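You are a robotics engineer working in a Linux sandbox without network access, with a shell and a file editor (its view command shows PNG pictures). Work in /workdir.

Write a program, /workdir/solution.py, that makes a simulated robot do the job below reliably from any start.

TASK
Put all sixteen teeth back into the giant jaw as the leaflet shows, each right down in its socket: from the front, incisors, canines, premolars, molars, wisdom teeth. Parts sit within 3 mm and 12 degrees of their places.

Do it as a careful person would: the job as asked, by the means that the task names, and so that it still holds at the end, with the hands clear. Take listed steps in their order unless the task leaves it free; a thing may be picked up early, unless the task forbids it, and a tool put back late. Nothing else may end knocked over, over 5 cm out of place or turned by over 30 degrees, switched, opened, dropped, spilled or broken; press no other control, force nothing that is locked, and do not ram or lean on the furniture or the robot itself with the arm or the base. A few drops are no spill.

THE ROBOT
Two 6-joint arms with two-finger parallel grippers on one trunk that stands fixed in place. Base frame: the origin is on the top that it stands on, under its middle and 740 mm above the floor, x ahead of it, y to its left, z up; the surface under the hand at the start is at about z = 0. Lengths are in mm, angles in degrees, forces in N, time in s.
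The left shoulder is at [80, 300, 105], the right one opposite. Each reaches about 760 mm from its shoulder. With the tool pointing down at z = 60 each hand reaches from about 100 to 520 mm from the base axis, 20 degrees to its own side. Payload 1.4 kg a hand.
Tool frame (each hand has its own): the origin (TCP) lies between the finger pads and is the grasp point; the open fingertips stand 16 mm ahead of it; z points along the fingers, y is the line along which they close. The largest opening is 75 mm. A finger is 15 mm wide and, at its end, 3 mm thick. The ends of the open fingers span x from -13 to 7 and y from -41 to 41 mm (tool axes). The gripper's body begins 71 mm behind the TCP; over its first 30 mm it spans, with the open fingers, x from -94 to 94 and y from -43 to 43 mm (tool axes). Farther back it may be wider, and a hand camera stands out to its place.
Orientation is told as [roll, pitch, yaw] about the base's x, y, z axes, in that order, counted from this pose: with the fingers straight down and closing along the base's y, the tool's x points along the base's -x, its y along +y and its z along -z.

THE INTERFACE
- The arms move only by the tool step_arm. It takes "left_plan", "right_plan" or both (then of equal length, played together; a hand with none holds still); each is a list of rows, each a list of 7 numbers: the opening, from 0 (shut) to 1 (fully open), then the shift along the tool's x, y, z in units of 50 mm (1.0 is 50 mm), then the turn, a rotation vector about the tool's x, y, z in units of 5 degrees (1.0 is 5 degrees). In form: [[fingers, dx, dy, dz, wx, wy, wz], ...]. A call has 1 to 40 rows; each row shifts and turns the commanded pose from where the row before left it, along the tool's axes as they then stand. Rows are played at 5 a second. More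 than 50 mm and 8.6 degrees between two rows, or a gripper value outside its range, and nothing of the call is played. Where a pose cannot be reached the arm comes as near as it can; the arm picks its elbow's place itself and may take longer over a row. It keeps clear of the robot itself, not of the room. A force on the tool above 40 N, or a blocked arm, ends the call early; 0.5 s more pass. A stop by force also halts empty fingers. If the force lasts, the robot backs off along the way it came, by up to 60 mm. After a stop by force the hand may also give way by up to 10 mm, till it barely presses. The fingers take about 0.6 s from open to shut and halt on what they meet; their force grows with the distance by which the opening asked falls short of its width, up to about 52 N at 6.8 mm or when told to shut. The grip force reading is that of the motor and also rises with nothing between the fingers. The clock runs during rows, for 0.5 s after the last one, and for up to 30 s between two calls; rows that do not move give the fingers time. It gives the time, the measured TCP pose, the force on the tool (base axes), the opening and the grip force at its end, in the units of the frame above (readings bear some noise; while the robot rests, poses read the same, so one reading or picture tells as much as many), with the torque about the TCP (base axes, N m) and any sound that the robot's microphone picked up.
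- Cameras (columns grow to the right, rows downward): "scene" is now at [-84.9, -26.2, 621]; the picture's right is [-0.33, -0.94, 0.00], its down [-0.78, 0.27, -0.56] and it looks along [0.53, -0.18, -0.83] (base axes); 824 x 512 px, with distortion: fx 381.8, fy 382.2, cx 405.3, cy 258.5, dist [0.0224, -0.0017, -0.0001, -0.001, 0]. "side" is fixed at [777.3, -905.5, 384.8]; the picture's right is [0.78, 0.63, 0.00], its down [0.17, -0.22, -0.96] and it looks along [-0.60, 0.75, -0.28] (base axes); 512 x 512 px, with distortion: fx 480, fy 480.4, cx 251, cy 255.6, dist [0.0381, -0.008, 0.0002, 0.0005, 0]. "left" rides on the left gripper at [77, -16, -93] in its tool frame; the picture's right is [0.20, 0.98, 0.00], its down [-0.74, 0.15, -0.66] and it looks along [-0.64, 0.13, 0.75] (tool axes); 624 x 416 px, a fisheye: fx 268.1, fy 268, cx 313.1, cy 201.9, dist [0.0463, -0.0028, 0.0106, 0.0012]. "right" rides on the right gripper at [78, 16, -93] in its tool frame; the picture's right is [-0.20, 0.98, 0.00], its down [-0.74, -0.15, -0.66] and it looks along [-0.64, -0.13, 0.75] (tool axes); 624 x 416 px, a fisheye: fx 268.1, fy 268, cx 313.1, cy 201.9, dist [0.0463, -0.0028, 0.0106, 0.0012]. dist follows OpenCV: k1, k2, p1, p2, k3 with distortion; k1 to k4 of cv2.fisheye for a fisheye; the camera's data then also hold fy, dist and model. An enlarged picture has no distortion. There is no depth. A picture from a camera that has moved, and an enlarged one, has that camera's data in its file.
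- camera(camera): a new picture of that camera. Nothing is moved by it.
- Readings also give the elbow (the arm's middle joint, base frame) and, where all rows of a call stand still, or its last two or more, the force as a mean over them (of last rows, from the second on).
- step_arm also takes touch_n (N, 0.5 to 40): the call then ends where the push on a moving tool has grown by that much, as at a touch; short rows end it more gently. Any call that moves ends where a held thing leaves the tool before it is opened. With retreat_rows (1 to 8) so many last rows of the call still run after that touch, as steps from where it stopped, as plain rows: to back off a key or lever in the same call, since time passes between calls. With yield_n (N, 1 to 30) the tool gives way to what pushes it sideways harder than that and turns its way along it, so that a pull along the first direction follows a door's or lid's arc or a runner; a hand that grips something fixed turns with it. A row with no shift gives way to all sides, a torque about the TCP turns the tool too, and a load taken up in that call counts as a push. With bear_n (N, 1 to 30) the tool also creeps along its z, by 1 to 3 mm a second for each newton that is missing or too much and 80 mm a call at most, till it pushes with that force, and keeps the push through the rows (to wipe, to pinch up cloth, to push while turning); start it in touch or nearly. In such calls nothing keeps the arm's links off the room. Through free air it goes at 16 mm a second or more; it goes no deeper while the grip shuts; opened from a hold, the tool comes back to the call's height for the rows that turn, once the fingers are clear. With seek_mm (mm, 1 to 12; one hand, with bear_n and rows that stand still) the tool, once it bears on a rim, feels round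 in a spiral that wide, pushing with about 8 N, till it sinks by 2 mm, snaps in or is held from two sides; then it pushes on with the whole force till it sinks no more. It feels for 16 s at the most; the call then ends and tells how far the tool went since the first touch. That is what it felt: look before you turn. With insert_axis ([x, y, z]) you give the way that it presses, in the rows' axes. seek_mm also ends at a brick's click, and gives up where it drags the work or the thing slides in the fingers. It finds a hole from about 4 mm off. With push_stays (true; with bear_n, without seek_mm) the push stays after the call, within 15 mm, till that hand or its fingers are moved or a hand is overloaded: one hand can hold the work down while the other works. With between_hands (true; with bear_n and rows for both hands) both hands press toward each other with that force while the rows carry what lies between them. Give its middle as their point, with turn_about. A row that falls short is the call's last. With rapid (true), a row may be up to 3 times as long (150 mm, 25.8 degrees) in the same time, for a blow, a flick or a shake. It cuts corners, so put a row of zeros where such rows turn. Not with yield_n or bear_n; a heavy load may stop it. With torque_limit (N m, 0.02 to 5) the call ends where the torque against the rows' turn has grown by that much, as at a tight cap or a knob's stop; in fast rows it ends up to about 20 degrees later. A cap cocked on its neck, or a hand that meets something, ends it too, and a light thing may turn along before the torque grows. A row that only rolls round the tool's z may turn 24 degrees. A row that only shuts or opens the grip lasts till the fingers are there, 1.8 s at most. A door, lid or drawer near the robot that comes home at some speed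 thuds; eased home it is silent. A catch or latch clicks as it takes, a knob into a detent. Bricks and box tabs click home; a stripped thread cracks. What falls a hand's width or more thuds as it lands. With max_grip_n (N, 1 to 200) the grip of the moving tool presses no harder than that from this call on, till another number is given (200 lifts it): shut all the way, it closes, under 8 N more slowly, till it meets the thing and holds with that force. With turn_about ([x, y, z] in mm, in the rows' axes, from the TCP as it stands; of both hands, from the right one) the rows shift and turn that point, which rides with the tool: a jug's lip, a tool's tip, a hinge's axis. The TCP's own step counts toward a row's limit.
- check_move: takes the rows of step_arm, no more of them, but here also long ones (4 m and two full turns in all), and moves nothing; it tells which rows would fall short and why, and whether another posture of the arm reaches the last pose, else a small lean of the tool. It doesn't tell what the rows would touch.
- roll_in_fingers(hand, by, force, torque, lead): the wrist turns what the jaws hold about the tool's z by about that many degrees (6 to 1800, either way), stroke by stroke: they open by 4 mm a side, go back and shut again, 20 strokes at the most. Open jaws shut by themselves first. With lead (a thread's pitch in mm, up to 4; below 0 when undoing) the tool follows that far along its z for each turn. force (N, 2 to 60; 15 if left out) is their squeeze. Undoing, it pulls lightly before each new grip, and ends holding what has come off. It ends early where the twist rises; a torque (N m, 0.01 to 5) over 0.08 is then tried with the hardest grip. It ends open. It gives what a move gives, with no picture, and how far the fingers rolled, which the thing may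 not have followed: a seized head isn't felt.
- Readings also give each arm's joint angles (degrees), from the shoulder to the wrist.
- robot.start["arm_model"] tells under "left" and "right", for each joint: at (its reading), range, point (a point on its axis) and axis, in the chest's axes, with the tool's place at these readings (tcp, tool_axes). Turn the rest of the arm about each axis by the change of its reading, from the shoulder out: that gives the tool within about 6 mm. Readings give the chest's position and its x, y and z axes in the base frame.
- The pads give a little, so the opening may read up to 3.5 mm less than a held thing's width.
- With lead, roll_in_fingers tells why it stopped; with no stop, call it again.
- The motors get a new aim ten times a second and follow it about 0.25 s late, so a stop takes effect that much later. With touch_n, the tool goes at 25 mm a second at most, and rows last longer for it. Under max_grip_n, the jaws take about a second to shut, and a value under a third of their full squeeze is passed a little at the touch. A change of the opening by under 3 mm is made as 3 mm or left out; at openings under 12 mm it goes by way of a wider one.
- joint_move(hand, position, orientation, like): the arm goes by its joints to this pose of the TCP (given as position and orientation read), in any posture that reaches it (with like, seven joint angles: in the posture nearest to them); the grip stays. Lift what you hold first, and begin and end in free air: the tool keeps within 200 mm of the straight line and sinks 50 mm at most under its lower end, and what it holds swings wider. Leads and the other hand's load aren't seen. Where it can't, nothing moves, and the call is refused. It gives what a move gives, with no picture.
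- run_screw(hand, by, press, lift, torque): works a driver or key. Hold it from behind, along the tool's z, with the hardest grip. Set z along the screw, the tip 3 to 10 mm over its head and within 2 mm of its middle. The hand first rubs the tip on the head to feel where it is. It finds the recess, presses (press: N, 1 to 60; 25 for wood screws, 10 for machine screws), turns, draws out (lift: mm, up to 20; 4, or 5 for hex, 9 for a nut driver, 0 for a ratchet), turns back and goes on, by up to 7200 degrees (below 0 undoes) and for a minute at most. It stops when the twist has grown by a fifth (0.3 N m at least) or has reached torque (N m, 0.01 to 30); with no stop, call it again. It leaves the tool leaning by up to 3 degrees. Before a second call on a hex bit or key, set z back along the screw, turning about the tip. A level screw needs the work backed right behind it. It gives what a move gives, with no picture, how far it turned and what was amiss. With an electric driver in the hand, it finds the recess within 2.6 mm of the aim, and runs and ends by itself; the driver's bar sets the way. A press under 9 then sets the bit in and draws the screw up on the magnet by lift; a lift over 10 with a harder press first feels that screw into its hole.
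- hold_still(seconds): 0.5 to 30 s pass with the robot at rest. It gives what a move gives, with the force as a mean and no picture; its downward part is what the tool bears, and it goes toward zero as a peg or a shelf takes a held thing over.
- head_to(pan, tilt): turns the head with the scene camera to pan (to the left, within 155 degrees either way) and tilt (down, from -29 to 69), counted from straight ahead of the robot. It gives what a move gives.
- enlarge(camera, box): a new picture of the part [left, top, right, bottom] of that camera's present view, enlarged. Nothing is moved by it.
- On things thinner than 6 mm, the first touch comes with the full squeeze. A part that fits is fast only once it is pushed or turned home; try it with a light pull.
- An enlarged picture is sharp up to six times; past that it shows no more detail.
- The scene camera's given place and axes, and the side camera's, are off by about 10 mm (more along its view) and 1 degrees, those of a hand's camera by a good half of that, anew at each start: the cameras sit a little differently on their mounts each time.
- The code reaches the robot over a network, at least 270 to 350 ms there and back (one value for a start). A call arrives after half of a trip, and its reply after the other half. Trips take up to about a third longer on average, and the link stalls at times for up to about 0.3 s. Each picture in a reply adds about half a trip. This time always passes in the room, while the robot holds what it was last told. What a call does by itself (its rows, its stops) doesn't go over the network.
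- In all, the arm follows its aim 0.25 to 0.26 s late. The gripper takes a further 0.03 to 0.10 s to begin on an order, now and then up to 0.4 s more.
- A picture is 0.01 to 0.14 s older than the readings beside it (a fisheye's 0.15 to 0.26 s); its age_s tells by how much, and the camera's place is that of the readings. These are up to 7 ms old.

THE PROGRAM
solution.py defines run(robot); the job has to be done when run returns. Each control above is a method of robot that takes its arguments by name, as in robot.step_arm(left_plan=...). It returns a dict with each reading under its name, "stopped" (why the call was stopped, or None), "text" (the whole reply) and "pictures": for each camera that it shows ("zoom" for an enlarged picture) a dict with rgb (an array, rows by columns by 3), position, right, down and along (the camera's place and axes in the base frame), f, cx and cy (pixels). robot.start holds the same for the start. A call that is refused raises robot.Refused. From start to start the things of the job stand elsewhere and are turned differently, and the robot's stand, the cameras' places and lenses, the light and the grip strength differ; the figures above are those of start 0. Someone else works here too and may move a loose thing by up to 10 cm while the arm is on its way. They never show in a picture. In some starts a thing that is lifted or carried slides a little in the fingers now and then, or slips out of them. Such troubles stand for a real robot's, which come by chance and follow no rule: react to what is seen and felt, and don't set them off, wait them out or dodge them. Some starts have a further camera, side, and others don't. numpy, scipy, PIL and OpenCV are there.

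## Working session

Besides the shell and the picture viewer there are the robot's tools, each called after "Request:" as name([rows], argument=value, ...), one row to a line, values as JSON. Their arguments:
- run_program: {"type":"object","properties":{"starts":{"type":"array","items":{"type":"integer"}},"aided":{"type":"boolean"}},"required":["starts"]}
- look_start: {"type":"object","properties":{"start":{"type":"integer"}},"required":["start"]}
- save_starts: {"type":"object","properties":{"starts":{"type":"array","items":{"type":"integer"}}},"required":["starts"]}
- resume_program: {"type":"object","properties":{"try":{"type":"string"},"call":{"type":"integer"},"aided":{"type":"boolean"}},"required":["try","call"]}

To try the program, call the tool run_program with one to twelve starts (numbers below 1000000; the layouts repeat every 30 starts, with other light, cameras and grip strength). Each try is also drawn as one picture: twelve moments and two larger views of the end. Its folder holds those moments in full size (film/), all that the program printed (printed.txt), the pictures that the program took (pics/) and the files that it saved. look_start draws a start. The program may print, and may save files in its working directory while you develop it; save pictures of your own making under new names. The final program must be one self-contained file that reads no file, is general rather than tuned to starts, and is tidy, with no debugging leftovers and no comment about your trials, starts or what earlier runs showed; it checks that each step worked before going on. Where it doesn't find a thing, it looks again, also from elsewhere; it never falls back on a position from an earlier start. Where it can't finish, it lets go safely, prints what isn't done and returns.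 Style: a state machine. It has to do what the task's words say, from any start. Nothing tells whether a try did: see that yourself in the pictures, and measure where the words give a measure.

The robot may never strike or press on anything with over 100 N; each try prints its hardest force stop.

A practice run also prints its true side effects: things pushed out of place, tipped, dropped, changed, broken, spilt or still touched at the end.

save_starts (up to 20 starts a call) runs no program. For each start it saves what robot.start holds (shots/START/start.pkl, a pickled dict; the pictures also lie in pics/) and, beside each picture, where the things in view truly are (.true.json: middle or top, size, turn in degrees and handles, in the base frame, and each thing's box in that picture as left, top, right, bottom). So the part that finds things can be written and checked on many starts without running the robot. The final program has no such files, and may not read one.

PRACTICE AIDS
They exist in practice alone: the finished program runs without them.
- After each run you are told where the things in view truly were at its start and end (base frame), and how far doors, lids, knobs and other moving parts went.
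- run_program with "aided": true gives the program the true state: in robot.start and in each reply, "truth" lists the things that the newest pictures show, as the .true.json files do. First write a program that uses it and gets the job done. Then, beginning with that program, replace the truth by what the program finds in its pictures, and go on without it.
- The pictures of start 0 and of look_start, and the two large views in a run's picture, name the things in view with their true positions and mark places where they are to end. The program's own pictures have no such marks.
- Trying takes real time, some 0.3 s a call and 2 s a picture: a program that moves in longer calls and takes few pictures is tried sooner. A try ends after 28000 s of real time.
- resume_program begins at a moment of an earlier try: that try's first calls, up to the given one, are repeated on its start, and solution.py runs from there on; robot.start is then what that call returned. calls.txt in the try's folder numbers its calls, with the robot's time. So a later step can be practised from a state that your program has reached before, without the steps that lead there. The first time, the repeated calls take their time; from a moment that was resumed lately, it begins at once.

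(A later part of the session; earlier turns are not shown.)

```bash
cd /workdir/runs/020_start6; grep -n "" log.txt | awk -F'[][]' '{print}' | grep -E "\[ *(7[6-9][0-9]|8[0-4][0-9])" | cut -c1-220 | head -60
```

```text
1329:[ 765 1355.4]       play r 15 pos [ 351.6 -308.2  128. ] lag [-2.7  3.6  0.9] F [0.1, -1.2, 0.0] w 74.5 0.0 
1330:[ 766 1355.4]    locate: sup 0.95 n 403 d [-0.13  1.12 -0.01  0.1   0.07  0.09] sd [1.3 1.2 1.2 0.3 0.3 0.3] -> [0.1 0.2 0.2 0.1 0.1 0.1] 0.2s
1331:[ 766 1355.4]    fit_loose [ 385. -310.    4.] 445 q 0.51 2.2s
1332:[ 766 1355.4]   look_for wisdom tooth [ 390. -312.    4.] -45 True [ 373.5 -303.1    7.8] tilt 76 loose TRUE wisdo [355.0, -305.0, 10.0] yaw -122.0 tilt 74 foot -9.0
1333:[ 766 1355.4] search -> choose 4.3s 
1334:[ 766 1355.4] choose -> inspect 1.4s 
1335:[ 767 1363.4]       play r 14 pos [ 168.5 -587.4  151.4] lag [-1.5  2.6  1.4] F [1.5, 1.2, 0.6] w 74.5 0.0 
1336:[ 770 1364.8]    fit_holder: sup 0.94 n 456 d [ 0.11 -0.18 -0.13 -0.85 -0.52  0.03] sd [8.  8.  8.  1.2 1.2 4. ] -> [0.3 0.1 0.4 0.1 0.1 0. ] 0.2s
1337:[ 770 1364.8]    see_resting: sup 0.99 n 33 d [ 0.   -0.01 -0.02 -0.06  0.04  0.  ] sd [0.5 0.5 3.  1.5 1.5 2. ] -> [0.3 0.4 0.9 0.7 0.8 1.4] 0.0s
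1338:[ 770 1364.8]    see_resting: sup 0.97 n 38 d [ 0.01  0.01 -0.05 -0.07 -0.01 -0.03] sd [0.5 0.5 3.  1.5 1.5 2. ] -> [0.2 0.5 0.9 0.7 0.7 1.5] 0.0s
1339:[ 770 1364.8]    see_resting: sup 0.98 n 30 d [-0.01  0.01  0.04  0.08  0.04 -0.07] sd [0.5 0.5 3.  1.5 1.5 2. ] -> [0.4 0.3 0.9 0.8 1.  1.8] 0.0s
1340:[ 770 1364.8]    see_resting: sup 0.99 n 38 d [-0.02 -0.01 -0.01 -0.08  0.05 -0.  ] sd [0.5 0.5 3.  1.5 1.5 2. ] -> [0.2 0.5 1.  0.8 0.7 1.5] 0.0s
1341:[ 770 1364.8]    see_resting: sup 0.96 n 35 d [-0.01  0.06 -0.    0.34 -0.09 -0.16] sd [0.5 0.5 3.  1.5 1.5 2. ] -> [0.5 0.2 0.9 1.  1.2 1.9] 0.1s
1342:[ 770 1364.8]    see_resting: sup 0.98 n 37 d [ 0.   -0.01  0.05  0.01 -0.01  0.06] sd [0.5 0.5 3.  1.5 1.5 2. ] -> [0.3 0.4 0.9 0.9 0.9 1.8] 0.0s
1343:[ 770 1364.8]    see_resting: sup 0.96 n 33 d [ 0.    0.01 -0.02  0.07 -0.09  0.02] sd [0.5 0.5 3.  1.5 1.5 2. ] -> [0.5 0.2 0.8 1.1 1.4 1.8] 0.1s
1344:[ 770 1364.8]    see_resting: sup 0.96 n 35 d [-0.   -0.04  0.07 -0.09  0.07 -0.01] sd [0.5 0.5 3.  1.5 1.5 2. ] -> [0.4 0.3 0.9 1.1 1.3 1.7] 0.0s
1345:[ 770 1364.8]    see_resting: sup 0.94 n 32 d [ 0.01 -0.   -0.04  0.18 -0.05 -0.27] sd [0.5 0.5 3.  1.5 1.5 2. ] -> [0.5 0.2 0.8 1.1 1.4 1.7] 0.1s
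1346:[ 770 1364.8]    see_resting: sup 0.94 n 35 d [ 0.   -0.04  0.06 -0.16 -0.07 -0.06] sd [0.5 0.5 3.  1.5 1.5 2. ] -> [0.4 0.3 0.8 1.2 1.3 1.8] 0.0s
1347:[ 770 1364.8]    see_resting: sup 0.82 n 44 d [-0.01 -0.01 -0.09  0.02  0.05  0.09] sd [0.5 0.5 3.  1.5 1.5 2. ] -> [0.5 0.2 0.7 1.3 1.4 1.3] 0.1s
1348:[ 770 1364.8]    see_resting: sup 0.96 n 47 d [-0.   -0.03  0.04 -0.15 -0.    0.04] sd [0.5 0.5 3.  1.5 1.5 2. ] -> [0.4 0.3 0.7 1.3 1.4 1.2] 0.1s
1349:[ 770 1364.8]    see_resting: sup 0.80 n 40 d [-0.03 -0.02 -0.01  0.15 -0.06 -0.1 ] sd [0.5 0.5 3.  1.5 1.5 2. ] -> [0.5 0.2 0.6 1.3 1.4 1.3] 0.1s
1350:[ 770 1364.8]    see_resting: sup 0.97 n 42 d [-0.   -0.    0.03  0.02  0.07  0.07] sd [0.5 0.5 3.  1.5 1.5 2. ] -> [0.5 0.3 0.7 1.3 1.4 1.3] 0.1s
1351:[ 770 1364.8]    see_resting: sup 0.98 n 36 d [-0.01  0.01  0.01 -0.04 -0.02  0.18] sd [0.5 0.5 3.  1.5 1.5 2. ] -> [0.5 0.2 0.6 1.3 1.5 1.4] 0.1s
1352:[ 770 1364.8] inspect -> choose 1.8s 
1353:[ 770 1364.8] choose -> search 0.0s 
1354:[ 771 1371.5]       play r 16 pos [ 345.1 -300.3  127.3] lag [-2.9  2.3  0.1] F [1.4, -0.7, -0.1] w 74.5 0.1 
1355:[ 772 1371.5]    locate: sup 0.90 n 307 d [ 0.32  0.63  0.12  0.04 -0.08  0.1 ] sd [1.4 1.2 1.3 0.3 0.3 0.3] -> [0.1 0.1 0.2 0.1 0.2 0.1] 0.1s
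1356:[ 772 1371.5]    see_resting: sup 0.20 n 53 d [ 0.29  0.17  2.96 -0.09 -0.04  0.93] sd [0.7 0.7 3.  2.  2.  4. ] -> [0.4 0.6 1.2 2.  1.9 3.2] 0.1s
1357:[ 772 1371.5]    see_resting: sup 0.35 n 40 d [-0.5   1.62  0.23 -1.58 -0.5   0.75] sd [0.7 0.7 3.  2.  2.  4. ] -> [0.6 0.3 0.7 1.8 1.9 3. ] 0.1s
1358:[ 772 1371.5]    see_resting: sup 0.18 n 81 d [-13.41  -0.22   1.54   0.24 -15.41  -1.99] sd [ 2.7  2.7  3.   8.   8.  16. ] -> [0.9 1.4 1.9 7.5 7.2 4.5] 0.1s
1359:[ 772 1371.5]    see_resting: sup 0.19 n 53 d [ 2.83  0.7   2.37  3.21  0.23 -1.2 ] sd [ 2.7  2.7  3.   8.   8.  16. ] -> [1.5 1.4 2.3 6.8 7.1 7.2] 0.1s
1360:[ 772 1371.5]    see_resting: sup 0.49 n 35 d [-0.1  -0.15 -1.79  0.14  0.01  0.66] sd [0.7 0.7 3.  2.  2.  4. ] -> [0.6 0.4 1.1 1.8 2.  2.6] 0.1s
1361:[ 772 1371.5]    whiteness 0.0
1362:[ 772 1371.5]    see_resting: sup 0.43 n 22 d [ 2.35 -0.77  2.27  1.36  2.66 -2.83] sd [ 2.7  2.7  3.   8.   8.  16. ] -> [2.  1.7 2.1 6.1 7.1 7.2] 0.1s
1363:[ 772 1371.5]   look_for wisdom tooth [ 371. -302.    9.] 0 False
1364:[ 773 1376.5]       play r 15 pos [ 168.7 -588.7  151.2] lag [-1.3  1.3  1.2] F [-0.4, 1.0, -1.0] w 74.5 0.1 
1365:[ 790 1389.9]       play r 15 pos [ 351.6 -309.5  127.6] lag [-2.7  2.5  0.4] F [-1.2, -0.5, -0.5] w 74.5 0.1 
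1366:[ 791 1389.9]    locate: sup 0.94 n 405 d [-0.19  0.67  0.05  0.11  0.09  0.05] sd [1.3 1.2 1.2 0.3 0.3 0.3] -> [0.1 0.2 0.2 0.1 0.1 0.1] 0.2s
1367:[ 791 1389.9]    fit_loose [ 385. -309.    4.] 439 q 0.51 2.3s
1368:[ 791 1389.9]   look_for wisdom tooth [ 390. -312.    4.] -45 True [ 373.3 -303.1    8. ] tilt 76 loose TRUE wisdo [355.0, -305.0, 10.0] yaw -122.0 tilt 74 foot -9.0
1369:[ 791 1389.9] search -> choose 4.3s 
1370:[ 791 1389.9] choose -> approach 1.4s RAKE right [30.  0. -0.]
1371:[ 792 1397.4]       play r 11 pos [ 318.5 -290.9   44.6] lag [-0.5  1.9  1.2] F [1.8, 0.5, 1.5] w 18.7 0.0 
1372:[ 793 1397.4]    locate: sup 0.88 n 188 d [ 0.13  0.15 -0.3   0.05  0.13  0.03] sd [1.2 0.9 1.2 0.3 0.3 0.3] -> [0.2 0.4 0.2 0.1 0.2 0.1] 0.1s
1373:[ 793 1397.4]    see_resting: sup 0.97 n 12 d [-0.5  -0.66 -0.04 -0.36 -0.05  1.17] sd [ 2.5  2.5  2.5  4.   4.  10. ] -> [1.5 1.3 1.7 3.2 3.3 6.6] 0.1s
1374:[ 794 1399.6]       play r 3 pos [ 319.8 -290.8   39.2] lag [-0.   2.8  3.3] F [0.2, 1.0, 0.4] w 8.3 0.3 
1375:[ 795 1401.2]       play r 4 pos [ 319.1 -292.5   28.5] lag [-0.4  2.7  2.3] F [0.1, 0.3, -0.4] w 8.3 0.0 
1376:[ 795 1401.2]     glide 2 calls, off [-0.1  0.   0.1] 0.2 
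1377:[ 796 1401.2]    locate: sup 0.66 n 166 d [-0.4   0.17 -0.37  0.04  0.05 -0.18] sd [0.6 0.5 0.6 0.2 0.2 0.2] -> [0.2 0.4 0.2 0.1 0.2 0.1] 0.0s
1378:[ 796 1401.2]    locate: sup 0.66 n 165 d [-0.56  0.19 -0.39  0.03  0.11 -0.34] sd [6.2 5.  6.2 1.5 1.5 1.5] -> [0.2 0.6 0.2 0.1 0.3 0.2] 0.1s
1379:[ 796 1401.2]    see_resting: sup 0.00 n 0 d [0. 0. 0. 0. 0. 0.] sd [ 2.5  2.5  2.5  4.   4.  10. ] -> [ 2.5  2.5  2.5  4.   4.  10. ] 0.1s
1380:[ 796 1401.2] PRINT Trouble: the wisdom tooth was not in its place
1381:[ 797 1404.0]       play r 4 pos [ 319.  -292.8   28.4] lag [-0.5  2.4  2.2] F [0.4, 0.4, 0.9] w 17.3 0.1 
1382:[ 798 1406.8]       play r 10 pos [ 317.1 -293.1   59.4] lag [-2.   2.1 -1.8] F [-0.3, 0.2, -0.1] w 17.3 0.1 
1383:[ 798 1406.8]     glide 1 calls, off [-1.6 -0.3 -4.1] 0.3 
1384:[ 798 1406.8] recover -> choose 0.0s 
1385:[ 798 1406.8] choose -> search 0.0s 
1386:[ 799 1411.3]       play r 18 pos [ 346.7 -301.7  126. ] lag [-1.6  0.5 -0.7] F [-0.7, 0.0, -0.5] w 74.9 0.1 
1387:[ 800 1411.3]    locate: sup 0.91 n 313 d [ 0.53  0.72 -0.2   0.15 -0.05  0.23] sd [1.3 1.1 1.2 0.3 0.3 0.3] -> [0.1 0.1 0.2 0.1 0.2 0.1] 0.1s
1388:[ 800 1411.3]    see_resting: sup 0.19 n 54 d [ 0.23  0.21  2.94 -0.11 -0.11  1.11] sd [0.7 0.7 3.  2.  2.  4. ] -> [0.4 0.6 1.2 2.  1.9 3.2] 0.1s
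```

```bash
cd /workdir/runs/020_start6; sed -n 1389,1470p log.txt | grep -v see_resting | cut -c1-200
```

```text
[ 800 1411.3]    whiteness 0.0
[ 800 1411.3]   look_for wisdom tooth [ 371. -301.    8.] 0 False
[ 801 1416.2]       play r 15 pos [ 168.4 -587.9  150.7] lag [-1.6  2.1  0.7] F [0.5, -2.2, 0.1] w 74.9 0.0 
[ 818 1429.6]       play r 15 pos [ 352.  -308.8  127.4] lag [-2.3  2.8  0.4] F [-0.7, 0.7, 0.3] w 74.9 0.0 
[ 819 1429.6]    locate: sup 0.95 n 405 d [-0.    0.56  0.03  0.08  0.04  0.02] sd [1.3 1.2 1.2 0.3 0.3 0.3] -> [0.1 0.2 0.2 0.1 0.1 0.1] 0.2s
[ 819 1429.6]    fit_loose [ 385. -309.    4.] 471 q 0.54 2.3s
[ 819 1429.6]   look_for wisdom tooth [ 390. -312.    4.] -45 True [ 373.2 -303.     8.1] tilt 76 loose TRUE wisdo [355.0, -305.0, 10.0] yaw -122.0 tilt 74 foot -9.0
[ 819 1429.6] search -> choose 4.4s 
[ 819 1429.6] choose -> approach 1.4s RAKE right [-30.  -0.  -0.]
[ 820 1437.0]       play r 11 pos [ 377.6 -301.1   39. ] lag [-0.6  2.5  1.6] F [2.5, -0.9, 0.9] w 23.0 0.1 
[ 821 1437.0]    locate: sup 0.87 n 208 d [-0.16  0.42  0.33 -0.03 -0.01 -0.05] sd [1.2 1.  1.2 0.3 0.3 0.3] -> [0.5 0.3 0.5 0.2 0.3 0.2] 0.1s
[ 822 1439.8]       play r 4 pos [ 377.4 -302.2   30.3] lag [-1.5  1.9  1.1] F [-0.2, -0.7, 0.1] w 7.9 0.0 
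[ 823 1441.4]       play r 4 pos [ 379.9 -303.1   24.5] lag [-0.4  1.6  3.3] F [-0.7, 0.4, 1.8] w 7.9 0.0 
[ 823 1441.4]     glide 2 calls, off [ 0.9 -0.3  2.2] 0.1 
[ 824 1441.4]    locate: sup 0.83 n 227 d [ 0.02  0.08 -0.05 -0.01  0.    0.  ] sd [0.7 0.5 0.7 0.2 0.3 0.2] -> [0.5 0.3 0.5 0.2 0.2 0.2] 0.1s
[ 825 1443.6]       play r 3 pos [ 379.2 -302.8   15.9] lag [-0.7  1.6  1.9] F [-2.3, -0.5, 0.2] w 7.9 0.0 
[ 826 1445.0]       play r 3 pos [ 380.3 -301.7   10.2] lag [0.5 2.3 2.4] F [0.8, 0.4, 0.4] w 7.9 0.1 
[ 827 1446.2]       play r 2 pos [ 380.  -302.4    9.7] lag [1.  2.1 1.9] F [0.7, -0.4, 1.2] w 7.9 0.0 
[ 827 1446.2]     glide 3 calls, off [ 0.8 -0.  -0.4] 0.3 
[ 827 1446.2] approach -> rake 0.5s 
[ 828 1447.7]       play r 3 pos [ 374.4 -301.9    9.6] lag [2.9 2.5 1.9] F [1.0, -0.8, 0.3] w 7.9 0.0 
[ 829 1449.3]       play r 4 pos [ 368.3 -301.7    9.6] lag [5.8 2.9 1.9] F [1.0, -0.5, 0.8] w 7.9 0.0 
[ 830 1450.9]       play r 4 pos [ 359.8 -302.     9.9] lag [7.4 2.9 2.2] F [1.5, -0.8, 0.2] w 7.9 0.0 
[ 831 1452.5]       play r 4 pos [ 351.2 -302.4    9.5] lag [8.1 2.5 2. ] F [0.8, 0.3, 0.4] w 7.9 0.0 
[ 831 1452.5]     glide 4 calls, off [ 1.2 -0.4 -0.1] 0.5 
[ 832 1454.0]       play r 3 pos [ 350.1 -301.2   10.2] lag [1.7 2.1 1.4] F [0.1, -0.1, -0.2] w 7.9 0.0 
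[ 833 1455.8]       play r 4 pos [ 349.8 -298.9   10.8] lag [1.4 4.4 2. ] F [-1.0, 0.5, 0.3] w 17.3 0.0 
[ 834 1458.6]       play r 10 pos [ 345.8 -300.5   42. ] lag [-2.2  2.8 -1.9] F [0.2, 0.2, -0.8] w 17.3 0.0 
[ 834 1458.6]     glide 1 calls, off [-3.6 -1.6 -3.9] 1.0 
[ 834 1458.6] rake -> choose 0.0s 
[ 834 1458.6] choose -> search 0.0s 
[ 835 1460.9]       play r 7 pos [ 320.  -299.7  127.8] lag [-1.2  3.1  0.7] F [-0.8, 0.4, 0.1] w 74.9 0.0 
[ 836 1460.9]    locate: sup 0.94 n 373 d [-0.59 -0.5  -0.02  0.11  0.08 -0.05] sd [1.3 1.1 1.1 0.3 0.3 0.3] -> [0.1 0.1 0.2 0.1 0.1 0.1] 0.1s
[ 836 1460.9]    fit_loose [ 357. -307.    4.] 276 q 0.28 2.3s
[ 836 1460.9]   look_for wisdom tooth [ 343. -302.    7.] 0 False
[ 837 1467.8]       play r 14 pos [ 168.6 -587.6  151.3] lag [-1.4  2.4  1.3] F [-0.4, 0.1, -0.9] w 74.9 0.0 
[ 854 1480.9]       play r 15 pos [ 337.5 -307.6  126.4] lag [-1.3  3.3 -0.8] F [0.6, -0.7, 0.0] w 74.9 0.0 
[ 855 1480.9]    locate: sup 0.95 n 393 d [-0.4   0.49 -0.27  0.07  0.07  0.01] sd [1.3 1.1 1.2 0.3 0.3 0.3] -> [0.1 0.2 0.2 0.1 0.1 0.1] 0.2s
[ 855 1480.9]    fit_loose [ 356. -308.    4.] 628 q 0.60 2.3s
[ 855 1480.9]   look_for wisdom tooth [ 360. -311.    4.] -45 True [ 346.8 -295.2   15.7] tilt 76 loose TRUE wisdo [330.0, -300.0, 10.0] yaw -149.0 tilt 74 foot -9.0
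[ 855 1480.9] search -> choose 6.6s 
[ 855 1480.9] choose -> approach 3.1s =========== wisdom tooth [ 345. -293.   16.] -> Bed [150.  -0.  15.] slant 81 right turn 72 lean 75
[ 856 1489.8]       play r 9 pos [ 317.5 -277.3   57.5] lag [-0.7  2.4  1.5] F [-1.5, 0.1, -0.7] w 36.0 0.0 
[ 857 1489.8]    locate: sup 0.97 n 141 d [-0.01 -0.13 -0.66  0.19  0.05 -0.02] sd [1.2 0.9 1.1 0.3 0.3 0.3] -> [0.2 0.3 0.3 0.1 0.2 0.1] 0.1s
[ 858 1491.9]       play r 3 pos [ 318.5 -278.    51. ] lag [-0.4  2.6  2. ] F [-0.4, 0.2, 0.2] w 36.0 0.1 
[ 859 1493.3]       play r 3 pos [ 319.2 -279.2   43.7] lag [-0.3  3.   2.2] F [0.3, 0.2, -0.6] w 36.0 0.1 
[ 860 1494.8]       play r 3 pos [ 320.2 -280.8   37. ] lag [0.1 2.8 2.8] F [0.4, 0.1, 1.0] w 36.0 0.0 
[ 860 1494.8]     glide 3 calls, off [ 0.4 -0.1  0.7] 0.1 
[ 861 1494.8]    locate: sup 0.97 n 118 d [-0.28 -0.42 -0.04  0.03 -0.   -0.01] sd [0.6 0.5 0.6 0.2 0.2 0.2] -> [0.2 0.3 0.2 0.1 0.2 0.1] 0.0s
[ 862 1497.0]       play r 3 pos [ 319.8 -282.5   29. ] lag [-0.4  1.6  1.8] F [1.0, 0.2, 0.6] w 36.0 0.1 
[ 863 1498.4]       play r 3 pos [ 319.2 -281.    26.7] lag [-1.3  2.7  5.7] F [0.6, 0.2, 2.0] w 36.0 0.1 
[ 864 1499.6]       play r 2 pos [ 320.2 -281.4   25.9] lag [-1.   3.1  7.5] F [-0.7, 0.5, 4.6] w 36.0 0.0 
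[ 865 1501.0]       play r 2 pos [ 320.6 -281.2   25.6] lag [-0.6  3.8  9.2] F [-1.4, 0.8, 6.1] w 36.0 0.0 
[ 866 1502.2]       play r 2 pos [ 320.9 -280.6   25.3] lag [ 0.1  5.  10.7] F [-0.7, 1.0, 7.1] w 36.0 0.0 
[ 866 1502.2]     glide 5 calls, off [0.8 1.4 2.3] 0.6 
[ 866 1502.2] approach -> grasp 0.5s 
[ 867 1503.8]       play r 4 pos [ 321.  -278.8   25.2] lag [0.1 3.1 2.6] F [0.2, -0.7, -0.5] w 36.0 0.0 
[ 868 1506.6]       play r 7 pos [ 320.3 -277.4   25.2] lag [-0.6  4.5  2.6] F [-0.1, 0.5, 0.6] w 25.9 21.6 
[ 869 1509.5]       play r 6 pos [ 318.7 -278.9   39. ] lag [-2.   2.9  0.4] F [-2.0, -0.1, -0.9] w 0.0 30.1 STOP stopped in row 6 (right hand): the held thing left the tool; the commanded pose is now
[ 869 1509.5]     glide 1 calls, off [ -1.3  -1.6 -18.3] 1.0 STOP
[ 869 1509.5] PRINT Trouble: the wisdom tooth did not come along
[ 870 1511.3]       play r 4 pos [ 318.8 -278.9   39. ] lag [0.1 0.  0. ] F [0.4, 0.1, -0.3] w 10.1 0.0 
[ 871 1514.2]       play r 10 pos [ 317.9 -278.9   71.6] lag [-0.4 -0.1 -2.5] F [0.8, -0.5, -1.3] w 10.1 0.0 
[ 871 1514.2]     glide 1 calls, off [-0.5 -0.1 -2.5] 0.4 
[ 871 1514.2] recover -> resurvey 0.0s 
[ 872 1519.0]       play r 20 pos [ 170.8 -588.5  149.6] lag [ 0.8  1.5 -0.4] F [0.4, 1.7, 0.2] w 10.1 0.2 
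[ 873 1520.0]       JUMP right [ 170.9 -589.4  149.9] lag [ 0.9  0.6 -0.1] None
```

```bash
cd /workdir/runs/020_start6; grep -nE "fit_holder|STOP|PRINT" log.txt | cut -c1-190 | head -70; cat /workdir/dev/wrap.py | head -80
```

```text
3:[   5    8.7]    fit_holder: sup 0.99 n 441 d [ 4.18 -4.73  0.44 -0.8  -0.51 -0.19] sd [8.  8.  8.  1.2 1.2 4. ] -> [0.2 0.1 0.3 0.1 0.1 0. ] 0.2s
151:[  98  196.4] PRINT Trouble: dropped
463:[ 290  521.1] PRINT Trouble: dropped
837:[ 492  882.9] PRINT Trouble: dropped
897:[ 522  943.3]       play r 3 pos [ 289.  -398.9   45.9] lag [-0.2  7.2 11.7] F [-0.1, -0.1, 0.0] w 28.8 26.2 STOP stopped in row 3 (right hand): the force on the tool changed by as much 
898:[ 522  943.3]     glide 3 calls, off [0.1 2.3 0.7] 1.3 STOP
1218:[ 689 1238.9] PRINT Trouble: dropped
1300:[ 745 1330.5]    fit_holder: sup 0.92 n 454 d [ 0.09 -0.17 -0.13 -0.83 -0.5   0.02] sd [8.  8.  8.  1.2 1.2 4. ] -> [0.3 0.1 0.4 0.1 0.1 0. ] 0.3s
1336:[ 770 1364.8]    fit_holder: sup 0.94 n 456 d [ 0.11 -0.18 -0.13 -0.85 -0.52  0.03] sd [8.  8.  8.  1.2 1.2 4. ] -> [0.3 0.1 0.4 0.1 0.1 0. ] 0.2s
1380:[ 796 1401.2] PRINT Trouble: the wisdom tooth was not in its place
1462:[ 869 1509.5]       play r 6 pos [ 318.7 -278.9   39. ] lag [-2.   2.9  0.4] F [-2.0, -0.1, -0.9] w 0.0 30.1 STOP stopped in row 6 (right hand): the held thing left the tool; the comman
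1463:[ 869 1509.5]     glide 1 calls, off [ -1.3  -1.6 -18.3] 1.0 STOP
1464:[ 869 1509.5] PRINT Trouble: the wisdom tooth did not come along
1471:[ 876 1521.4]    fit_holder: sup 0.84 n 462 d [-0.43 18.2   0.43 -1.35 -0.23  4.54] sd [8.  8.  8.  1.2 1.2 4. ] -> [0.3 0.1 0.5 0.1 0.1 0. ] 0.2s
1472:[ 879 1524.2]    fit_holder: sup 0.94 n 569 d [ 2.51  0.71 -3.49 -0.79 -0.52 -0.03] sd [8.  8.  8.  1.2 1.2 4. ] -> [0.3 0.1 0.4 0.1 0.1 0.1] 0.1s
1473:[ 882 1526.8]    fit_holder: sup 0.92 n 636 d [-3.14  3.36  4.59 -0.71 -0.59  0.07] sd [8.  8.  8.  1.2 1.2 4. ] -> [0.4 0.5 0.7 0.1 0.1 0.1] 0.2s
1579:[ 948 1665.3]       play r 3 pos [ 352.4 -344.5   35.7] lag [0.2 0.7 8.4] F [-1.6, -0.3, -0.1] w 27.0 21.4 STOP stopped in row 3 (right hand): the force on the tool passed its limit at 
1580:[ 948 1665.3]     glide 3 calls, off [0.7 0.4 0.4] 0.7 STOP
1649:[ 983 1722.3] PRINT All sixteen teeth sit in the jaw.
"""dev wrapper: logs every call and every fit"""
import sys,os,time,pickle,traceback
from dbg import *
G={'n':0,'last':None,'truth':None,'job':None,'fit':0,'t':0}
LOG=[]
class Tap:
    def __init__(s,r): s._r=r;s.start=r.start;s.Refused=r.Refused;G['truth']=r.start.get('truth');LOG.append(('start',{},r.start))
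    def __getattr__(s,name):
        f=getattr(s._r,name)
        def call(**k):
            r=f(**k);G['n']+=1
            if r.get('truth'):G['truth']=r['truth']
            if r.get('time_s'):G['t']=r['time_s']
            r2=dict(r);r2['pictures']={c:dict(p,rgb=cv2.imencode('.jpg',p['rgb'],[cv2.IMWRITE_JPEG_QUALITY,97,cv2.IMWRITE_JPEG_SAMPLING_FACTOR,cv2.IMWRITE_JPEG_SAMPLING_FACTOR_444])[1]) for c,p in (r.get('pictures') or {}).items()}
            LOG.append((name,k,r2))
            return r
        return call
OUT=open('log.txt','w');BRIEF=[]
def P(*a): print(f"[{G['n']:4d} {G['t']:6.1f}]",*a,flush=True,file=OUT)
def B(*a): P('PRINT',*a);BRIEF.append(f"[{G['n']}] "+' '.join(map(str,a))[:90])
def truth_near(p):
    if not G['truth']:return ''
    t=min(G['truth'],key=lambda t:np.linalg.norm(np.array(t['centre'])-p))
    return f"TRUE {t['name'][:5]} {t['centre']} yaw {t['yaw']} tilt {t['tilt']} foot {t['foot_top_z'][0]}"
class Pk(pickle.Pickler):
    def persistent_id(s,o): return 'robot' if isinstance(o,Tap) else 'kind:'+o.name if isinstance(o,m.Kind) else None
def snap(job,name):
    os.makedirs('state',exist_ok=True)
    with open(f"state/{G['n']:04d}_{name}.pkl",'wb') as f: Pk(f).dump(job)
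def install():
    os.makedirs('ov',exist_ok=True);m.print=B
    oj=m.Arm.jump
    def jump(s,g):
        r=oj(s,g);P('      JUMP',s.name,s.pose[:3,3].round(1),'lag',(s.pose[:3,3]-g[:3,3]).round(1),r);return r
    m.Arm.jump=jump
    ow=m.Picture.whiteness
    def wh(s,*a):
        r=ow(s,*a)
        if r<.97:P('   whiteness',round(r,2))
        return r
    m.Picture.whiteness=wh
    om=m.match;cur={}
    def match(picture,pose,cov,model,cover=()):
        t=time.process_time();r=om(picture,pose,cov,model,cover)
        who=sys._getframe(1).f_code.co_name
        if who=='fit_crown':who=sys._getframe(2).f_code.co_name
        if who in('survey_rack','fit') or sys._getframe(2).f_code.co_name=='survey_rack':
            return r
        P(f'   {who}: sup {r.support:.2f} n {int(r.seen.sum())} d',dd(m.untwist(m.inverse(pose)@r.pose)),'sd',dd(np.sqrt(np.diag(cov))).round(1),'->',dd(np.sqrt(np.diag(r.covariance))).round(1),f'{time.process_time()-t:.1f}s')
        if cur.get('pic') is not picture:cur.update(pic=picture,fits=[],n=G['n'])
        cur['fits'].append((r.pose,model(r.pose),list(cover)))
        cv2.imwrite(f"ov/{cur['n']:04d}.jpg",show(picture,*cur['fits'],label=f"{cur['n']} {who} {r.support:.2f}"),[cv2.IMWRITE_JPEG_QUALITY,88])
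        LOG.append(('match',dict(n=cur['n'],who=who,pose=pose,cov=cov,parts=[(p.points.astype(np.float32),p.look,p.slack) for p in model(pose)],cover=[p.points.astype(np.float32) for p in cover]),dict(pose=r.pose,support=r.support)))
        return r
    m.match=match
    ol=m.Job.look_for
    def look_for(s,tooth,spot,swing):
        r=ol(s,tooth,spot,swing)
        P('  look_for',tooth.kind.name,spot.round(),swing,r,*((m.apply(m.in_base(tooth),[0,0,(tooth.kind.height-26)/2]).round(1),'tilt',round(m.tilt(tooth.pose)),'site' if tooth.site else 'loose',truth_near(m.in_base(tooth)[:3,3])) if r else ()));return r
    m.Job.look_for=look_for
    of=m.fit_loose
    def fit_loose(picture,camera,tooth,spot,patch,cover=()):
        t=time.process_time();q,v=of(picture,camera,tooth,spot,patch,cover);P('   fit_loose',spot.round(),patch.sum(),f'q {q:.2f} {time.process_time()-t:.1f}s')
        cv2.imwrite(f"ov/{G['n']:04d}_loose.jpg",show(picture,(v,tooth.parts(v),list(cover)),label=f"{G['n']} loose {q:.2f}"));return q,v
    m.fit_loose=fit_loose
    op=m.Arm.play
    def play(s,aims,**k):
        r=op(s,aims,**k);rep=[e for e in LOG if e[0]=='step_arm'][-1][2]
        if VERB or r:P('      play',s.name[0],len(aims),'pos',s.pose[:3,3].round(1),'lag',(s.pose[:3,3]-aims[-1][:3,3]).round(1),'F',rep[s.name+'_wrist_force'],'w',s.width,rep[s.name+'_grasp_force'],('STOP '+r[:110]) if r else '')
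        snd=[l for l in rep['text'].split('\n') if 'sound' in l or 'heard' in l]
        if snd:B('SOUND',snd)
        return r
    m.Arm.play=play
    og=m.Arm.glide
    def glide(s,goal,**k):
        n=G['n'];r=og(s,goal,**k);P('    glide',G['n']-n,'calls, off',(s.pose[:3,3]-goal[:3,3]).round(1),round(m.apart(s.pose,goal)[1],1),'STOP' if r else '');return r
    m.Arm.glide=glide
    import inspect
    src=inspect.getsource(m.Job);names=[n for n in vars(m.Job) if f'    def {n}(' in src[src.index('# States'):] and len(inspect.signature(getattr(m.Job,n)).parameters)==1]
    for n in names:
```

```bash
cd /workdir/runs; grep -E "^\[ (94[0-9]|95[0-6]) " 020_start6/log.txt | cut -c1-190; echo; grep -E "^\[ (31[0-9]|32[0-4]) " 020_start2/log.txt | cut -c1-190
```

```text
[ 940 1652.8]    fit_held: sup 0.68 n 89 d [ 0.09 -0.13  0.08 -0.58 -0.03  0.01] sd [0.4 0.3 0.3 0.7 0.4 0.4] -> [0.1 0.3 0.1 0.5 0.3 0.4] 0.0s
[ 940 1652.8]    fit_held: sup 0.71 n 88 d [ 0.05 -0.03  0.2  -1.38 -0.3   0.1 ] sd [0.5 1.1 1.  3.  1.8 1.8] -> [0.1 0.6 0.2 0.6 0.5 1.5] 0.1s
[ 940 1652.8]    fit_held: sup 0.72 n 89 d [ 0.08  1.92  0.93 -3.45 -0.34 -3.56] sd [0.7 3.2 3.  9.  4.  4. ] -> [0.1 0.6 0.2 0.6 0.5 2.1] 0.1s
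[ 940 1652.8]    fit_held: sup 0.74 n 90 d [ 0.07  1.97  0.95 -3.66 -0.4  -3.71] sd [ 0.7  6.7  6.  22.   4.   4. ] -> [0.1 0.6 0.2 0.6 0.5 2.2] 0.1s
[ 940 1652.8]    locate: sup 0.91 n 333 d [ 0.7   0.5  -0.01  0.15 -0.05 -0.05] sd [1.2 1.1 1.1 0.3 0.3 0.3] -> [0.2 0.1 0.1 0.1 0.1 0.1] 0.2s
[ 941 1655.4]       play r 4 pos [ 351.2 -344.7   63.5] lag [-0.8  0.1  0.1] F [0.4, 0.6, 0.9] w 27.0 21.7 
[ 941 1655.4]     glide 1 calls, off [-0.5  0.  -0.5] 0.4 
[ 942 1655.4]    fit_held: sup 0.71 n 89 d [-0.01 -0.07 -0.02 -0.27  0.08 -0.02] sd [0.4 0.3 0.3 0.7 0.4 0.4] -> [0.1 0.3 0.1 0.5 0.3 0.4] 0.0s
[ 942 1655.4]    fit_held: sup 0.72 n 91 d [ 0.02  0.09  0.69  4.21 -0.27 -0.56] sd [0.5 1.1 1.  3.  1.8 1.8] -> [0.1 0.5 0.1 0.8 0.5 1.5] 0.1s
[ 942 1655.4]    fit_held: sup 0.77 n 90 d [ 0.06  2.01  0.73 -2.34  0.06 -3.47] sd [0.7 3.2 3.  9.  4.  4. ] -> [0.1 0.5 0.1 0.6 0.5 2.3] 0.1s
[ 942 1655.4]    fit_held: sup 0.78 n 90 d [ 0.06  2.16  0.76 -2.41  0.06 -3.83] sd [ 0.7  6.7  6.  22.   4.   4. ] -> [0.1 0.5 0.1 0.6 0.5 2.2] 0.1s
[ 942 1655.4]    locate: sup 0.90 n 321 d [-0.29 -0.07  0.06 -0.01 -0.01 -0.04] sd [0.4 0.4 0.4 0.1 0.1 0.1] -> [0.2 0.1 0.1 0.1 0.1 0.1] 0.0s
[ 942 1655.4] align -> insert 1.0s held vs plan [ 0.08 -0.2   0.06 -0.85  0.04 -0.  ] w 27.0 TRUE wisdo [354.0, -348.0, 60.0] yaw 89.0 tilt 2 foot 36.0 off [ 0.11  0.3  29.68 -0.62  0.14  0.
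[ 943 1657.8]       play r 3 pos [ 350.8 -344.5   57.4] lag [-1.3  0.4 -0.5] F [0.0, -0.1, 0.3] w 27.0 21.7 
[ 944 1659.2]       play r 3 pos [ 352.  -344.8   52.6] lag [-0.7  0.3 -0.3] F [-0.2, -0.5, 0.4] w 27.0 21.2 
[ 945 1660.7]       play r 3 pos [ 351.5 -345.1   46.8] lag [-0.8  0.1 -0.6] F [0.7, -0.3, 0.3] w 27.0 21.9 
[ 945 1660.7]     glide 3 calls, off [-0.1 -0.2 -0.3] 0.3 
[ 946 1662.2]       play r 3 pos [ 351.7 -344.8   44.5] lag [-0.7  0.3  2.9] F [-6.2, 0.7, 6.0] w 27.0 21.5 
[ 947 1663.8]       play r 4 pos [ 352.  -344.7   44.2] lag [-0.4  0.4 10.7] F [-11.8, 0.5, 14.5] w 27.0 21.6 
[ 948 1665.3]       play r 3 pos [ 352.4 -344.5   35.7] lag [0.2 0.7 8.4] F [-1.6, -0.3, -0.1] w 27.0 21.4 STOP stopped in row 3 (right hand): the force on the tool passed its limit at 40 N 
[ 948 1665.3]     glide 3 calls, off [0.7 0.4 0.4] 0.7 STOP
[ 949 1666.6]       play r 2 pos [ 352.4 -344.5   35.7] lag [0.7 0.4 0.4] F [0.4, 0.6, 1.5] w 27.0 21.8 
[ 949 1666.6]     glide 1 calls, off [0.7 0.4 0.4] 0.6 
[ 950 1668.2]       play r 4 pos [ 352.5 -346.6   36. ] lag [ 0.8 -1.7  0.7] F [-0.8, -0.1, 0.3] w 37.1 0.0 
[ 951 1670.7]       play r 8 pos [ 349.8 -345.4   56.6] lag [-1.6 -0.6 -2.8] F [0.3, 0.3, 0.1] w 37.1 0.0 
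[ 951 1670.7]     glide 1 calls, off [-2.4  1.2 -3.5] 0.9 
[ 951 1670.7] insert -> check 0.1s 
[ 952 1670.7]    locate: sup 0.92 n 287 d [-0.02 -0.11  0.14 -0.02 -0.05  0.04] sd [0.7 0.7 0.7 0.2 0.2 0.2] -> [0.2 0.1 0.1 0.1 0.1 0.1] 0.1s
[ 952 1670.7]    see_resting: sup 0.51 n 72 d [-0.33 -0.26  2.2   1.31  0.24 -0.78] sd [0.7 0.7 4.  1.5 1.5 3. ] -> [0.2 0.6 0.3 1.  1.2 2.7] 0.1s
[ 952 1670.7] check -> choose 0.3s seat [-0.33 -0.26  2.2   1.31  0.24 -0.78] TRUE wisdo [353.0, -348.0, 30.0] yaw 89.0 tilt 0 foot 7.0
[ 952 1670.7] choose -> approach 0.2s =========== wisdom tooth [ 373. -346.   32.] -> Site [ 402. -226.   44.] slant 0 right turn -0 lean 15
[ 953 1676.0]       play r 17 pos [ 352.7 -343.9   98.3] lag [-0.6 -0.4 -1. ] F [-1.0, 0.2, -0.9] w 42.8 0.2 
[ 954 1677.9]       play r 5 pos [ 352.7 -343.9   98.3] lag [-0.6 -0.4 -1. ] F [-0.9, 0.1, 0.3] w 42.8 0.0 
[ 955 1679.0]       JUMP right [ 352.4 -344.3  108.1] lag [-0.9 -0.8 -1.2] None
[ 956 1680.4]       play r 3 pos [ 353.4 -344.6   80. ] lag [-0.1 -1.   0.6] F [-0.7, 0.5, -0.2] w 42.8 0.0 

[ 310  584.9]       play r 3 pos [ 236.2 -122.2   79.3] lag [-0.3  0.1 -0.3] F [-0.3, 0.4, -0.5] w 21.0 22.3 
[ 311  586.1]       play r 2 pos [ 236.  -121.6   77.1] lag [-0.6  0.2 -1.8] F [-1.4, -0.1, -0.5] w 21.0 22.3 
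[ 312  587.3]       play r 2 pos [ 236.9 -120.7   78.2] lag [ 0.   1.1 -1.6] F [-1.6, -0.2, 0.1] w 21.0 22.0 
[ 313  588.5]       play r 2 pos [ 237.3 -121.    78.2] lag [ 0.9  1.5 -1.7] F [-0.5, -0.9, 0.5] w 21.0 22.2 
[ 313  588.5]     glide 6 calls, off [ 1.   0.6 -0.2] 0.1 
[ 314  589.9]       play r 3 pos [ 237.2 -121.3   76.5] lag [1.1 1.4 0.7] F [-0.8, 0.5, 3.1] w 21.0 22.5 
[ 315  591.3]       play r 3 pos [ 237.2 -121.4   76.2] lag [1.5 1.3 6.2] F [-0.4, 1.4, 7.2] w 21.0 22.5 
[ 316  593.0]       play r 4 pos [ 236.6 -121.3   75.7] lag [ 1.6  1.6 14.2] F [-1.5, -0.9, 11.6] w 21.0 22.4 
[ 317  594.5]       play r 3 pos [ 235.6 -120.1   65.8] lag [ 0.8  3.  11.1] F [0.2, 1.0, -1.2] w 21.0 22.1 STOP stopped in row 3 (right hand): the force on the tool passed its limit at 40 N
[ 317  594.5]     glide 4 calls, off [-0.8  1.4 -0.1] 0.4 STOP
[ 318  595.8]       play r 2 pos [ 236.2 -120.5   65.6] lag [-0.2  1.  -0.3] F [-0.2, 0.2, 0.6] w 21.0 22.0 
[ 318  595.8]     glide 1 calls, off [-0.2  1.  -0.3] 0.2 
[ 319  597.6]       play r 4 pos [ 235.7 -120.    65.2] lag [-0.7  1.5 -0.7] F [-0.4, 0.1, -0.4] w 31.1 0.0 
[ 320  600.6]       play r 11 pos [ 235.8 -120.7  100.4] lag [-0.4  1.  -2.5] F [-1.7, -1.4, -0.9] w 31.1 0.1 
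[ 320  600.6]     glide 1 calls, off [ 0.3 -0.5 -1.8] 0.6 
[ 320  600.6] insert -> check 0.1s 
[ 321  600.6]    locate: sup 0.91 n 276 d [-0.68  0.06  0.39  0.    0.03  0.08] sd [0.8 0.8 0.8 0.2 0.2 0.2] -> [0.2 0.1 0.2 0.1 0.1 0.1] 0.2s
[ 321  600.6]    see_resting: sup 0.86 n 42 d [ 0.04 -0.02 -0.01 -0.04  0.07 -0.31] sd [0.7 0.7 4.  1.5 1.5 3. ] -> [0.6 0.2 0.7 0.9 1.2 2.6] 0.1s
[ 321  600.6] check -> choose 0.3s seat [ 0.04 -0.02 -0.01 -0.04  0.07 -0.31] TRUE canin [240.0, -115.0, 51.0] yaw -137.0 tilt 0 foot 21.0
[ 321  600.6] choose -> approach 0.7s =========== premolar [ 295. -461.   33.] -> Site [ 264. -219.   47.] slant 0 right turn -0 lean 10
[ 322  607.5]       play r 23 pos [ 291.1 -452.6  115.6] lag [ 0.6  1.6 -0.2] F [-0.4, 0.3, -0.1] w 39.9 0.1 
[ 323  609.3]       play r 5 pos [ 291.1 -452.6  115.6] lag [ 0.6  1.6 -0.2] F [0.1, 0.6, -0.1] w 39.9 0.0 
[ 324  610.3]       JUMP right [ 290.8 -453.5  125.3] lag [ 0.3  0.7 -0.5] None
```

```bash
cd /workdir/dev; cat src/a_geometry.py src/b_shapes.py
```

```text
"""Puts the sixteen teeth from their racks back into the giant jaw, in the leaflet's order.

The head camera finds the jaw, the racks and the kind of each tooth. The hand cameras then match
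the outlines of known shapes to the picture, which tells where a hand truly is, how a tooth lies in
the fingers and whether it sits right down. Lengths are in mm; poses are 4 x 4 matrices.
"""
import functools
import itertools
from collections import Counter, namedtuple

import cv2
import numpy as np
from scipy.spatial.transform import Rotation

# ---------------------------------------------------------------------------------------- geometry

DEG = np.pi / 180
UP = np.array([0.0, 0.0, 1.0])


def frame(rotation, position):
    pose = np.eye(4)
    pose[:3, :3], pose[:3, 3] = rotation, position
    return pose


def spin(vector):
    return cv2.Rodrigues(np.asarray(vector, float))[0]


def unspin(rotation):
    return Rotation.from_matrix(rotation).as_rotvec()


def twist(vector):
    """The pose made of a shift (mm) and a rotation vector (rad)."""
    return frame(spin(vector[3:]), vector[:3])


def untwist(pose):
    return np.r_[pose[:3, 3], unspin(pose[:3, :3])]


def placed(x=0.0, y=0.0, z=0.0, yaw=0.0, pitch=0.0):
    return frame(spin([0, 0, yaw * DEG]) @ spin([0, pitch * DEG, 0]), [x, y, z])


def inverse(pose):
    return frame(pose[:3, :3].T, -pose[:3, :3].T @ pose[:3, 3])


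def apply(pose, points):
    return np.asarray(points, float) @ pose[:3, :3].T + pose[:3, 3]


def raised(pose, height):
    return placed(z=height) @ pose


def heading(pose):
    """The turn about the vertical, in degrees, judged by the pose's y axis."""
    return np.arctan2(-pose[0, 1], pose[1, 1]) / DEG


def tilt(pose):
    return np.arccos(np.clip(pose[2, 2], -1, 1)) / DEG


def apart(first, second):
    """The distance (mm) and the angle (degrees) between two poses."""
    change = untwist(inverse(first) @ second)
    return np.linalg.norm(change[:3]), np.linalg.norm(change[3:]) / DEG


def near(first, second, shift, turn):
    return bool(np.all(np.less(apart(first, second), (shift, turn))))


def spread(shift, turn):
    """A pose's covariance from its standard deviations in mm and degrees."""
    return np.diag(np.r_[np.ones(3) * shift, np.ones(3) * turn * DEG] ** 2)


def carried(covariance, pose):
    """The covariance of a frame that stands at this pose in an uncertain frame."""
    back = inverse(pose)
    turn, lever = back[:3, :3], np.cross(np.eye(3), back[:3, 3])
    change = np.block([[turn, lever @ turn], [np.zeros((3, 3)), turn]])
    return change @ covariance @ change.T


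def jacobian(function, at, step=1e-5):
    base = function(at)
    return np.array([function(at + step * unit) - base for unit in np.eye(len(at))]).T / step


DOWNWARD = placed(pitch=180)


# ------------------------------------------------------------------------------------------ shapes

# A convex piece of a thing: its corner points, how its edge shows in a picture (None: it only
# hides what lies behind it) and how far, in mm, it may be from where the model has it.
Part = namedtuple('Part', 'points look slack')


def ring(z, a, b, power, count=32):
    """A rounded rectangle with the half sizes a and b at the height z."""
    angle = np.arange(count) * 2 * np.pi / count
    cos, sin = np.cos(angle), np.sin(angle)
    radius = (np.abs(cos) ** power + np.abs(sin) ** power) ** (-1 / power)
    return np.c_[a * cos * radius, b * sin * radius, np.full(count, float(z))]


def box(xs, ys, zs):
    return np.array(list(itertools.product(xs, ys, zs)), float)


ROOT = 26.0
CROWN_LEVELS = np.array([0, .1, .25, .42, .6, .75, .9, 1])
ROOT_LEVELS = np.array([0, -9, -16, -22, -25, -ROOT])


class Kind:
    """A kind of tooth. Its origin is the foot of the crown; x runs along the arch, z up.

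    Crown and root are given by their half sizes and squareness at several levels. hole holds the
    half sizes of its socket, and lying is how far from upright it rests on a table.
    """

    def __init__(self, name, height, crown_x, crown_y, crown_power, root_x, root_y, root_power, hole, lying=81):
        self.name, self.height, self.hole, self.lying = name, height, hole, lying
        self.size = 2 * np.array([max(crown_x), max(crown_y)])
        self.waist = height * CROWN_LEVELS[np.argmax(crown_y)]
        powers = np.interp(CROWN_LEVELS, [0, .6, 1], crown_power)
        self.rings = [ring(*row) for row in zip(height * CROWN_LEVELS, crown_x, crown_y, powers)]
        self.crown = np.vstack(self.rings)
        powers = np.interp(ROOT_LEVELS, [-ROOT, -9], root_power)
        self.root = np.vstack([ring(*row) for row in zip(ROOT_LEVELS, root_x, root_y, powers)])
        self.points = np.vstack([self.crown, self.root])


INCISOR = Kind('incisor', 28, [7.2, 7.5, 7.8, 8.1, 8.3, 8.55, 8.4, 6.6], [7.9, 8.5, 8.55, 7.65, 5.5, 4.1, 2.2, .3],
               [2.95, 3.1, 2.8], [4.6, 4.6, 3.7, 2.5, 1.8, 1], [5.55, 5.65, 4.55, 3.1, 2.1, 1.15], [2.3, 4.2],
               (5.1, 6.1), lying=99)
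CANINE = Kind('canine', 33, [8.55, 9.25, 9.8, 10.15, 9.6, 7.8, 3.15, .4], [10.1, 10.95, 11.1, 10.2, 7.9, 5.35, 2.15, .5],
              [2.5, 2.5, 1.9], [5.55, 5.6, 4.45, 3, 2.1, 1.05], [7.65, 7.65, 6.15, 4.25, 2.85, 1.7], [2.3, 4.2],
              (6.3, 8.1))
PREMOLAR = Kind('premolar', 24, [9.1, 9.85, 10.4, 10.55, 10.25, 8.2, 3.55, .3],
                [10.55, 11.35, 11.9, 12.05, 11.7, 11, 9.55, 5.9], [2.5, 2.45, 2.6],
                [6.55, 6.5, 5.2, 3.6, 2.55, 1.75], [8.2, 8.2, 6.6, 4.55, 3.3, 1.9], [2.3, 4.2], (7, 8.7))
MOLAR = Kind('molar', 22, [14.4, 15.55, 16.25, 16.45, 16.05, 14.15, 10.85, 6.3],
             [13.2, 14.25, 14.85, 15, 14.35, 12.7, 10.2, 6.65], [2.95, 3.15, 7.4],
             [12.1, 11.85, 10.65, 9.1, 8.1, 7.5], [10.1, 10.25, 8.6, 6, 4.25, 2.55], [4.7, 4.7], (12.45, 10.8))
WISDOM = Kind('wisdom tooth', 20, [12.2, 13.15, 13.75, 14, 13.5, 12, 8.95, 5.4],
              [11.85, 12.8, 13.35, 13.5, 13, 11.35, 9.05, 6.3], [2.95, 3.05, 8.7],
              [9.85, 9.75, 7.65, 5.1, 3.6, 2.3], [8.8, 8.85, 7.1, 4.9, 3.25, 1.65], [2.3, 4.2], (10.25, 9.25))
KINDS = (INCISOR, CANINE, PREMOLAR, MOLAR, WISDOM)

# One half of the arch from the front: kind, place and turn of each socket. The jaw's origin is in
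# the middle of the arch at the height of the gum, with x towards the throat.
ARCH = ((INCISOR, -77.8, 9.8, 7), (INCISOR, -72.5, 28.7, 24), (CANINE, -60.2, 45.5, 47),
        (PREMOLAR, -41.3, 58.9, 62), (PREMOLAR, -19.8, 68.9, 68), (MOLAR, 8.35, 78.6, 73),
        (MOLAR, 43.0, 87.5, 78), (WISDOM, 75.7, 93.4, 82))
GUM_HEIGHT = 47.0
PLATE = np.array([(x, side * y, -35) for x, y in ((-106, 55), (-10, 116), (118, 123)) for side in (-1, 1)], float)
TONGUE = ring(-17, 63, 46, 2.3) + [42, 0, 0]

# A rack's origin is in the middle of its top, with y along its long side.
RACK_HEIGHT = 33.4
RACK_HALF = (65.9, 112.0)
RACK_HOLES = tuple(itertools.product((-33, 33), (-84, -28, 28, 84)))

# Sections of a finger in the tool's frame: z, the span in x, and the span in y from the pad outwards.
FINGER = ((16, -4.1, 6.6, 0.3, 2.95), (-11.3, -29.5, 6.7, 1.07, 7.9), (-62, -95, 6.7, 8, 29.2))
CAMERA_HOUSING = ((62, -94), (75, -86), (88, -78), (100, -89), (110, -101))
FULL_OPENING = 75.0
PADS = 10.5


def finger_back(z):
    """Where, in x, the slanting edge of a finger is."""
    return np.maximum(-5 - 1.15 * (FINGER[0][0] - z), -94)


def finger_pieces(opening, side):
    sections = [box((x0, x1), (side * (opening / 2 + y0), side * (opening / 2 + y1)), [z])
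                for z, x0, x1, y0, y1 in FINGER]
    return [np.vstack(pair) for pair in zip(sections, sections[1:])]


@functools.lru_cache(maxsize=256)
def hand_points(opening):
    """Points all over the side of the gripper that may touch something, in the tool's frame."""
    points = [box(np.linspace(-94, 16, 14), np.linspace(-43, 43, 12), (-71, -101))]
    points += [box([x], np.linspace(-32, 32, 9), [z]) for x, z in CAMERA_HOUSING]
    for z in np.r_[16:-12:-3, -14:-70:-6]:
        thickness = np.interp(-z, [-section[0] for section in FINGER], [section[4] for section in FINGER])
        back = finger_back(z)
        across = opening / 2 + np.linspace(0, thickness, 3)
        points.append(box(np.linspace(back, 7, int((7 - back) / 4) + 2), np.r_[across, -across], [z]))
    return np.vstack(points)


def between_fingers(grip, points):
    """Those points of a thing that fingers at this pose would close on."""
    x, _, z = apply(inverse(grip), points).T
    return points[(z < FINGER[0][0]) & (x < 7) & (x > finger_back(z))]


def grip_width(kind, grip):
    across = between_fingers(grip, kind.points) @ grip[:3, 1]
    return np.ptp(across) if len(across) else 0.0


def moved(pose, parts):
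    return [part._replace(points=apply(pose, part.points)) for part in parts]


def covers(parts):
    return [part._replace(look=None) for part in parts]
```

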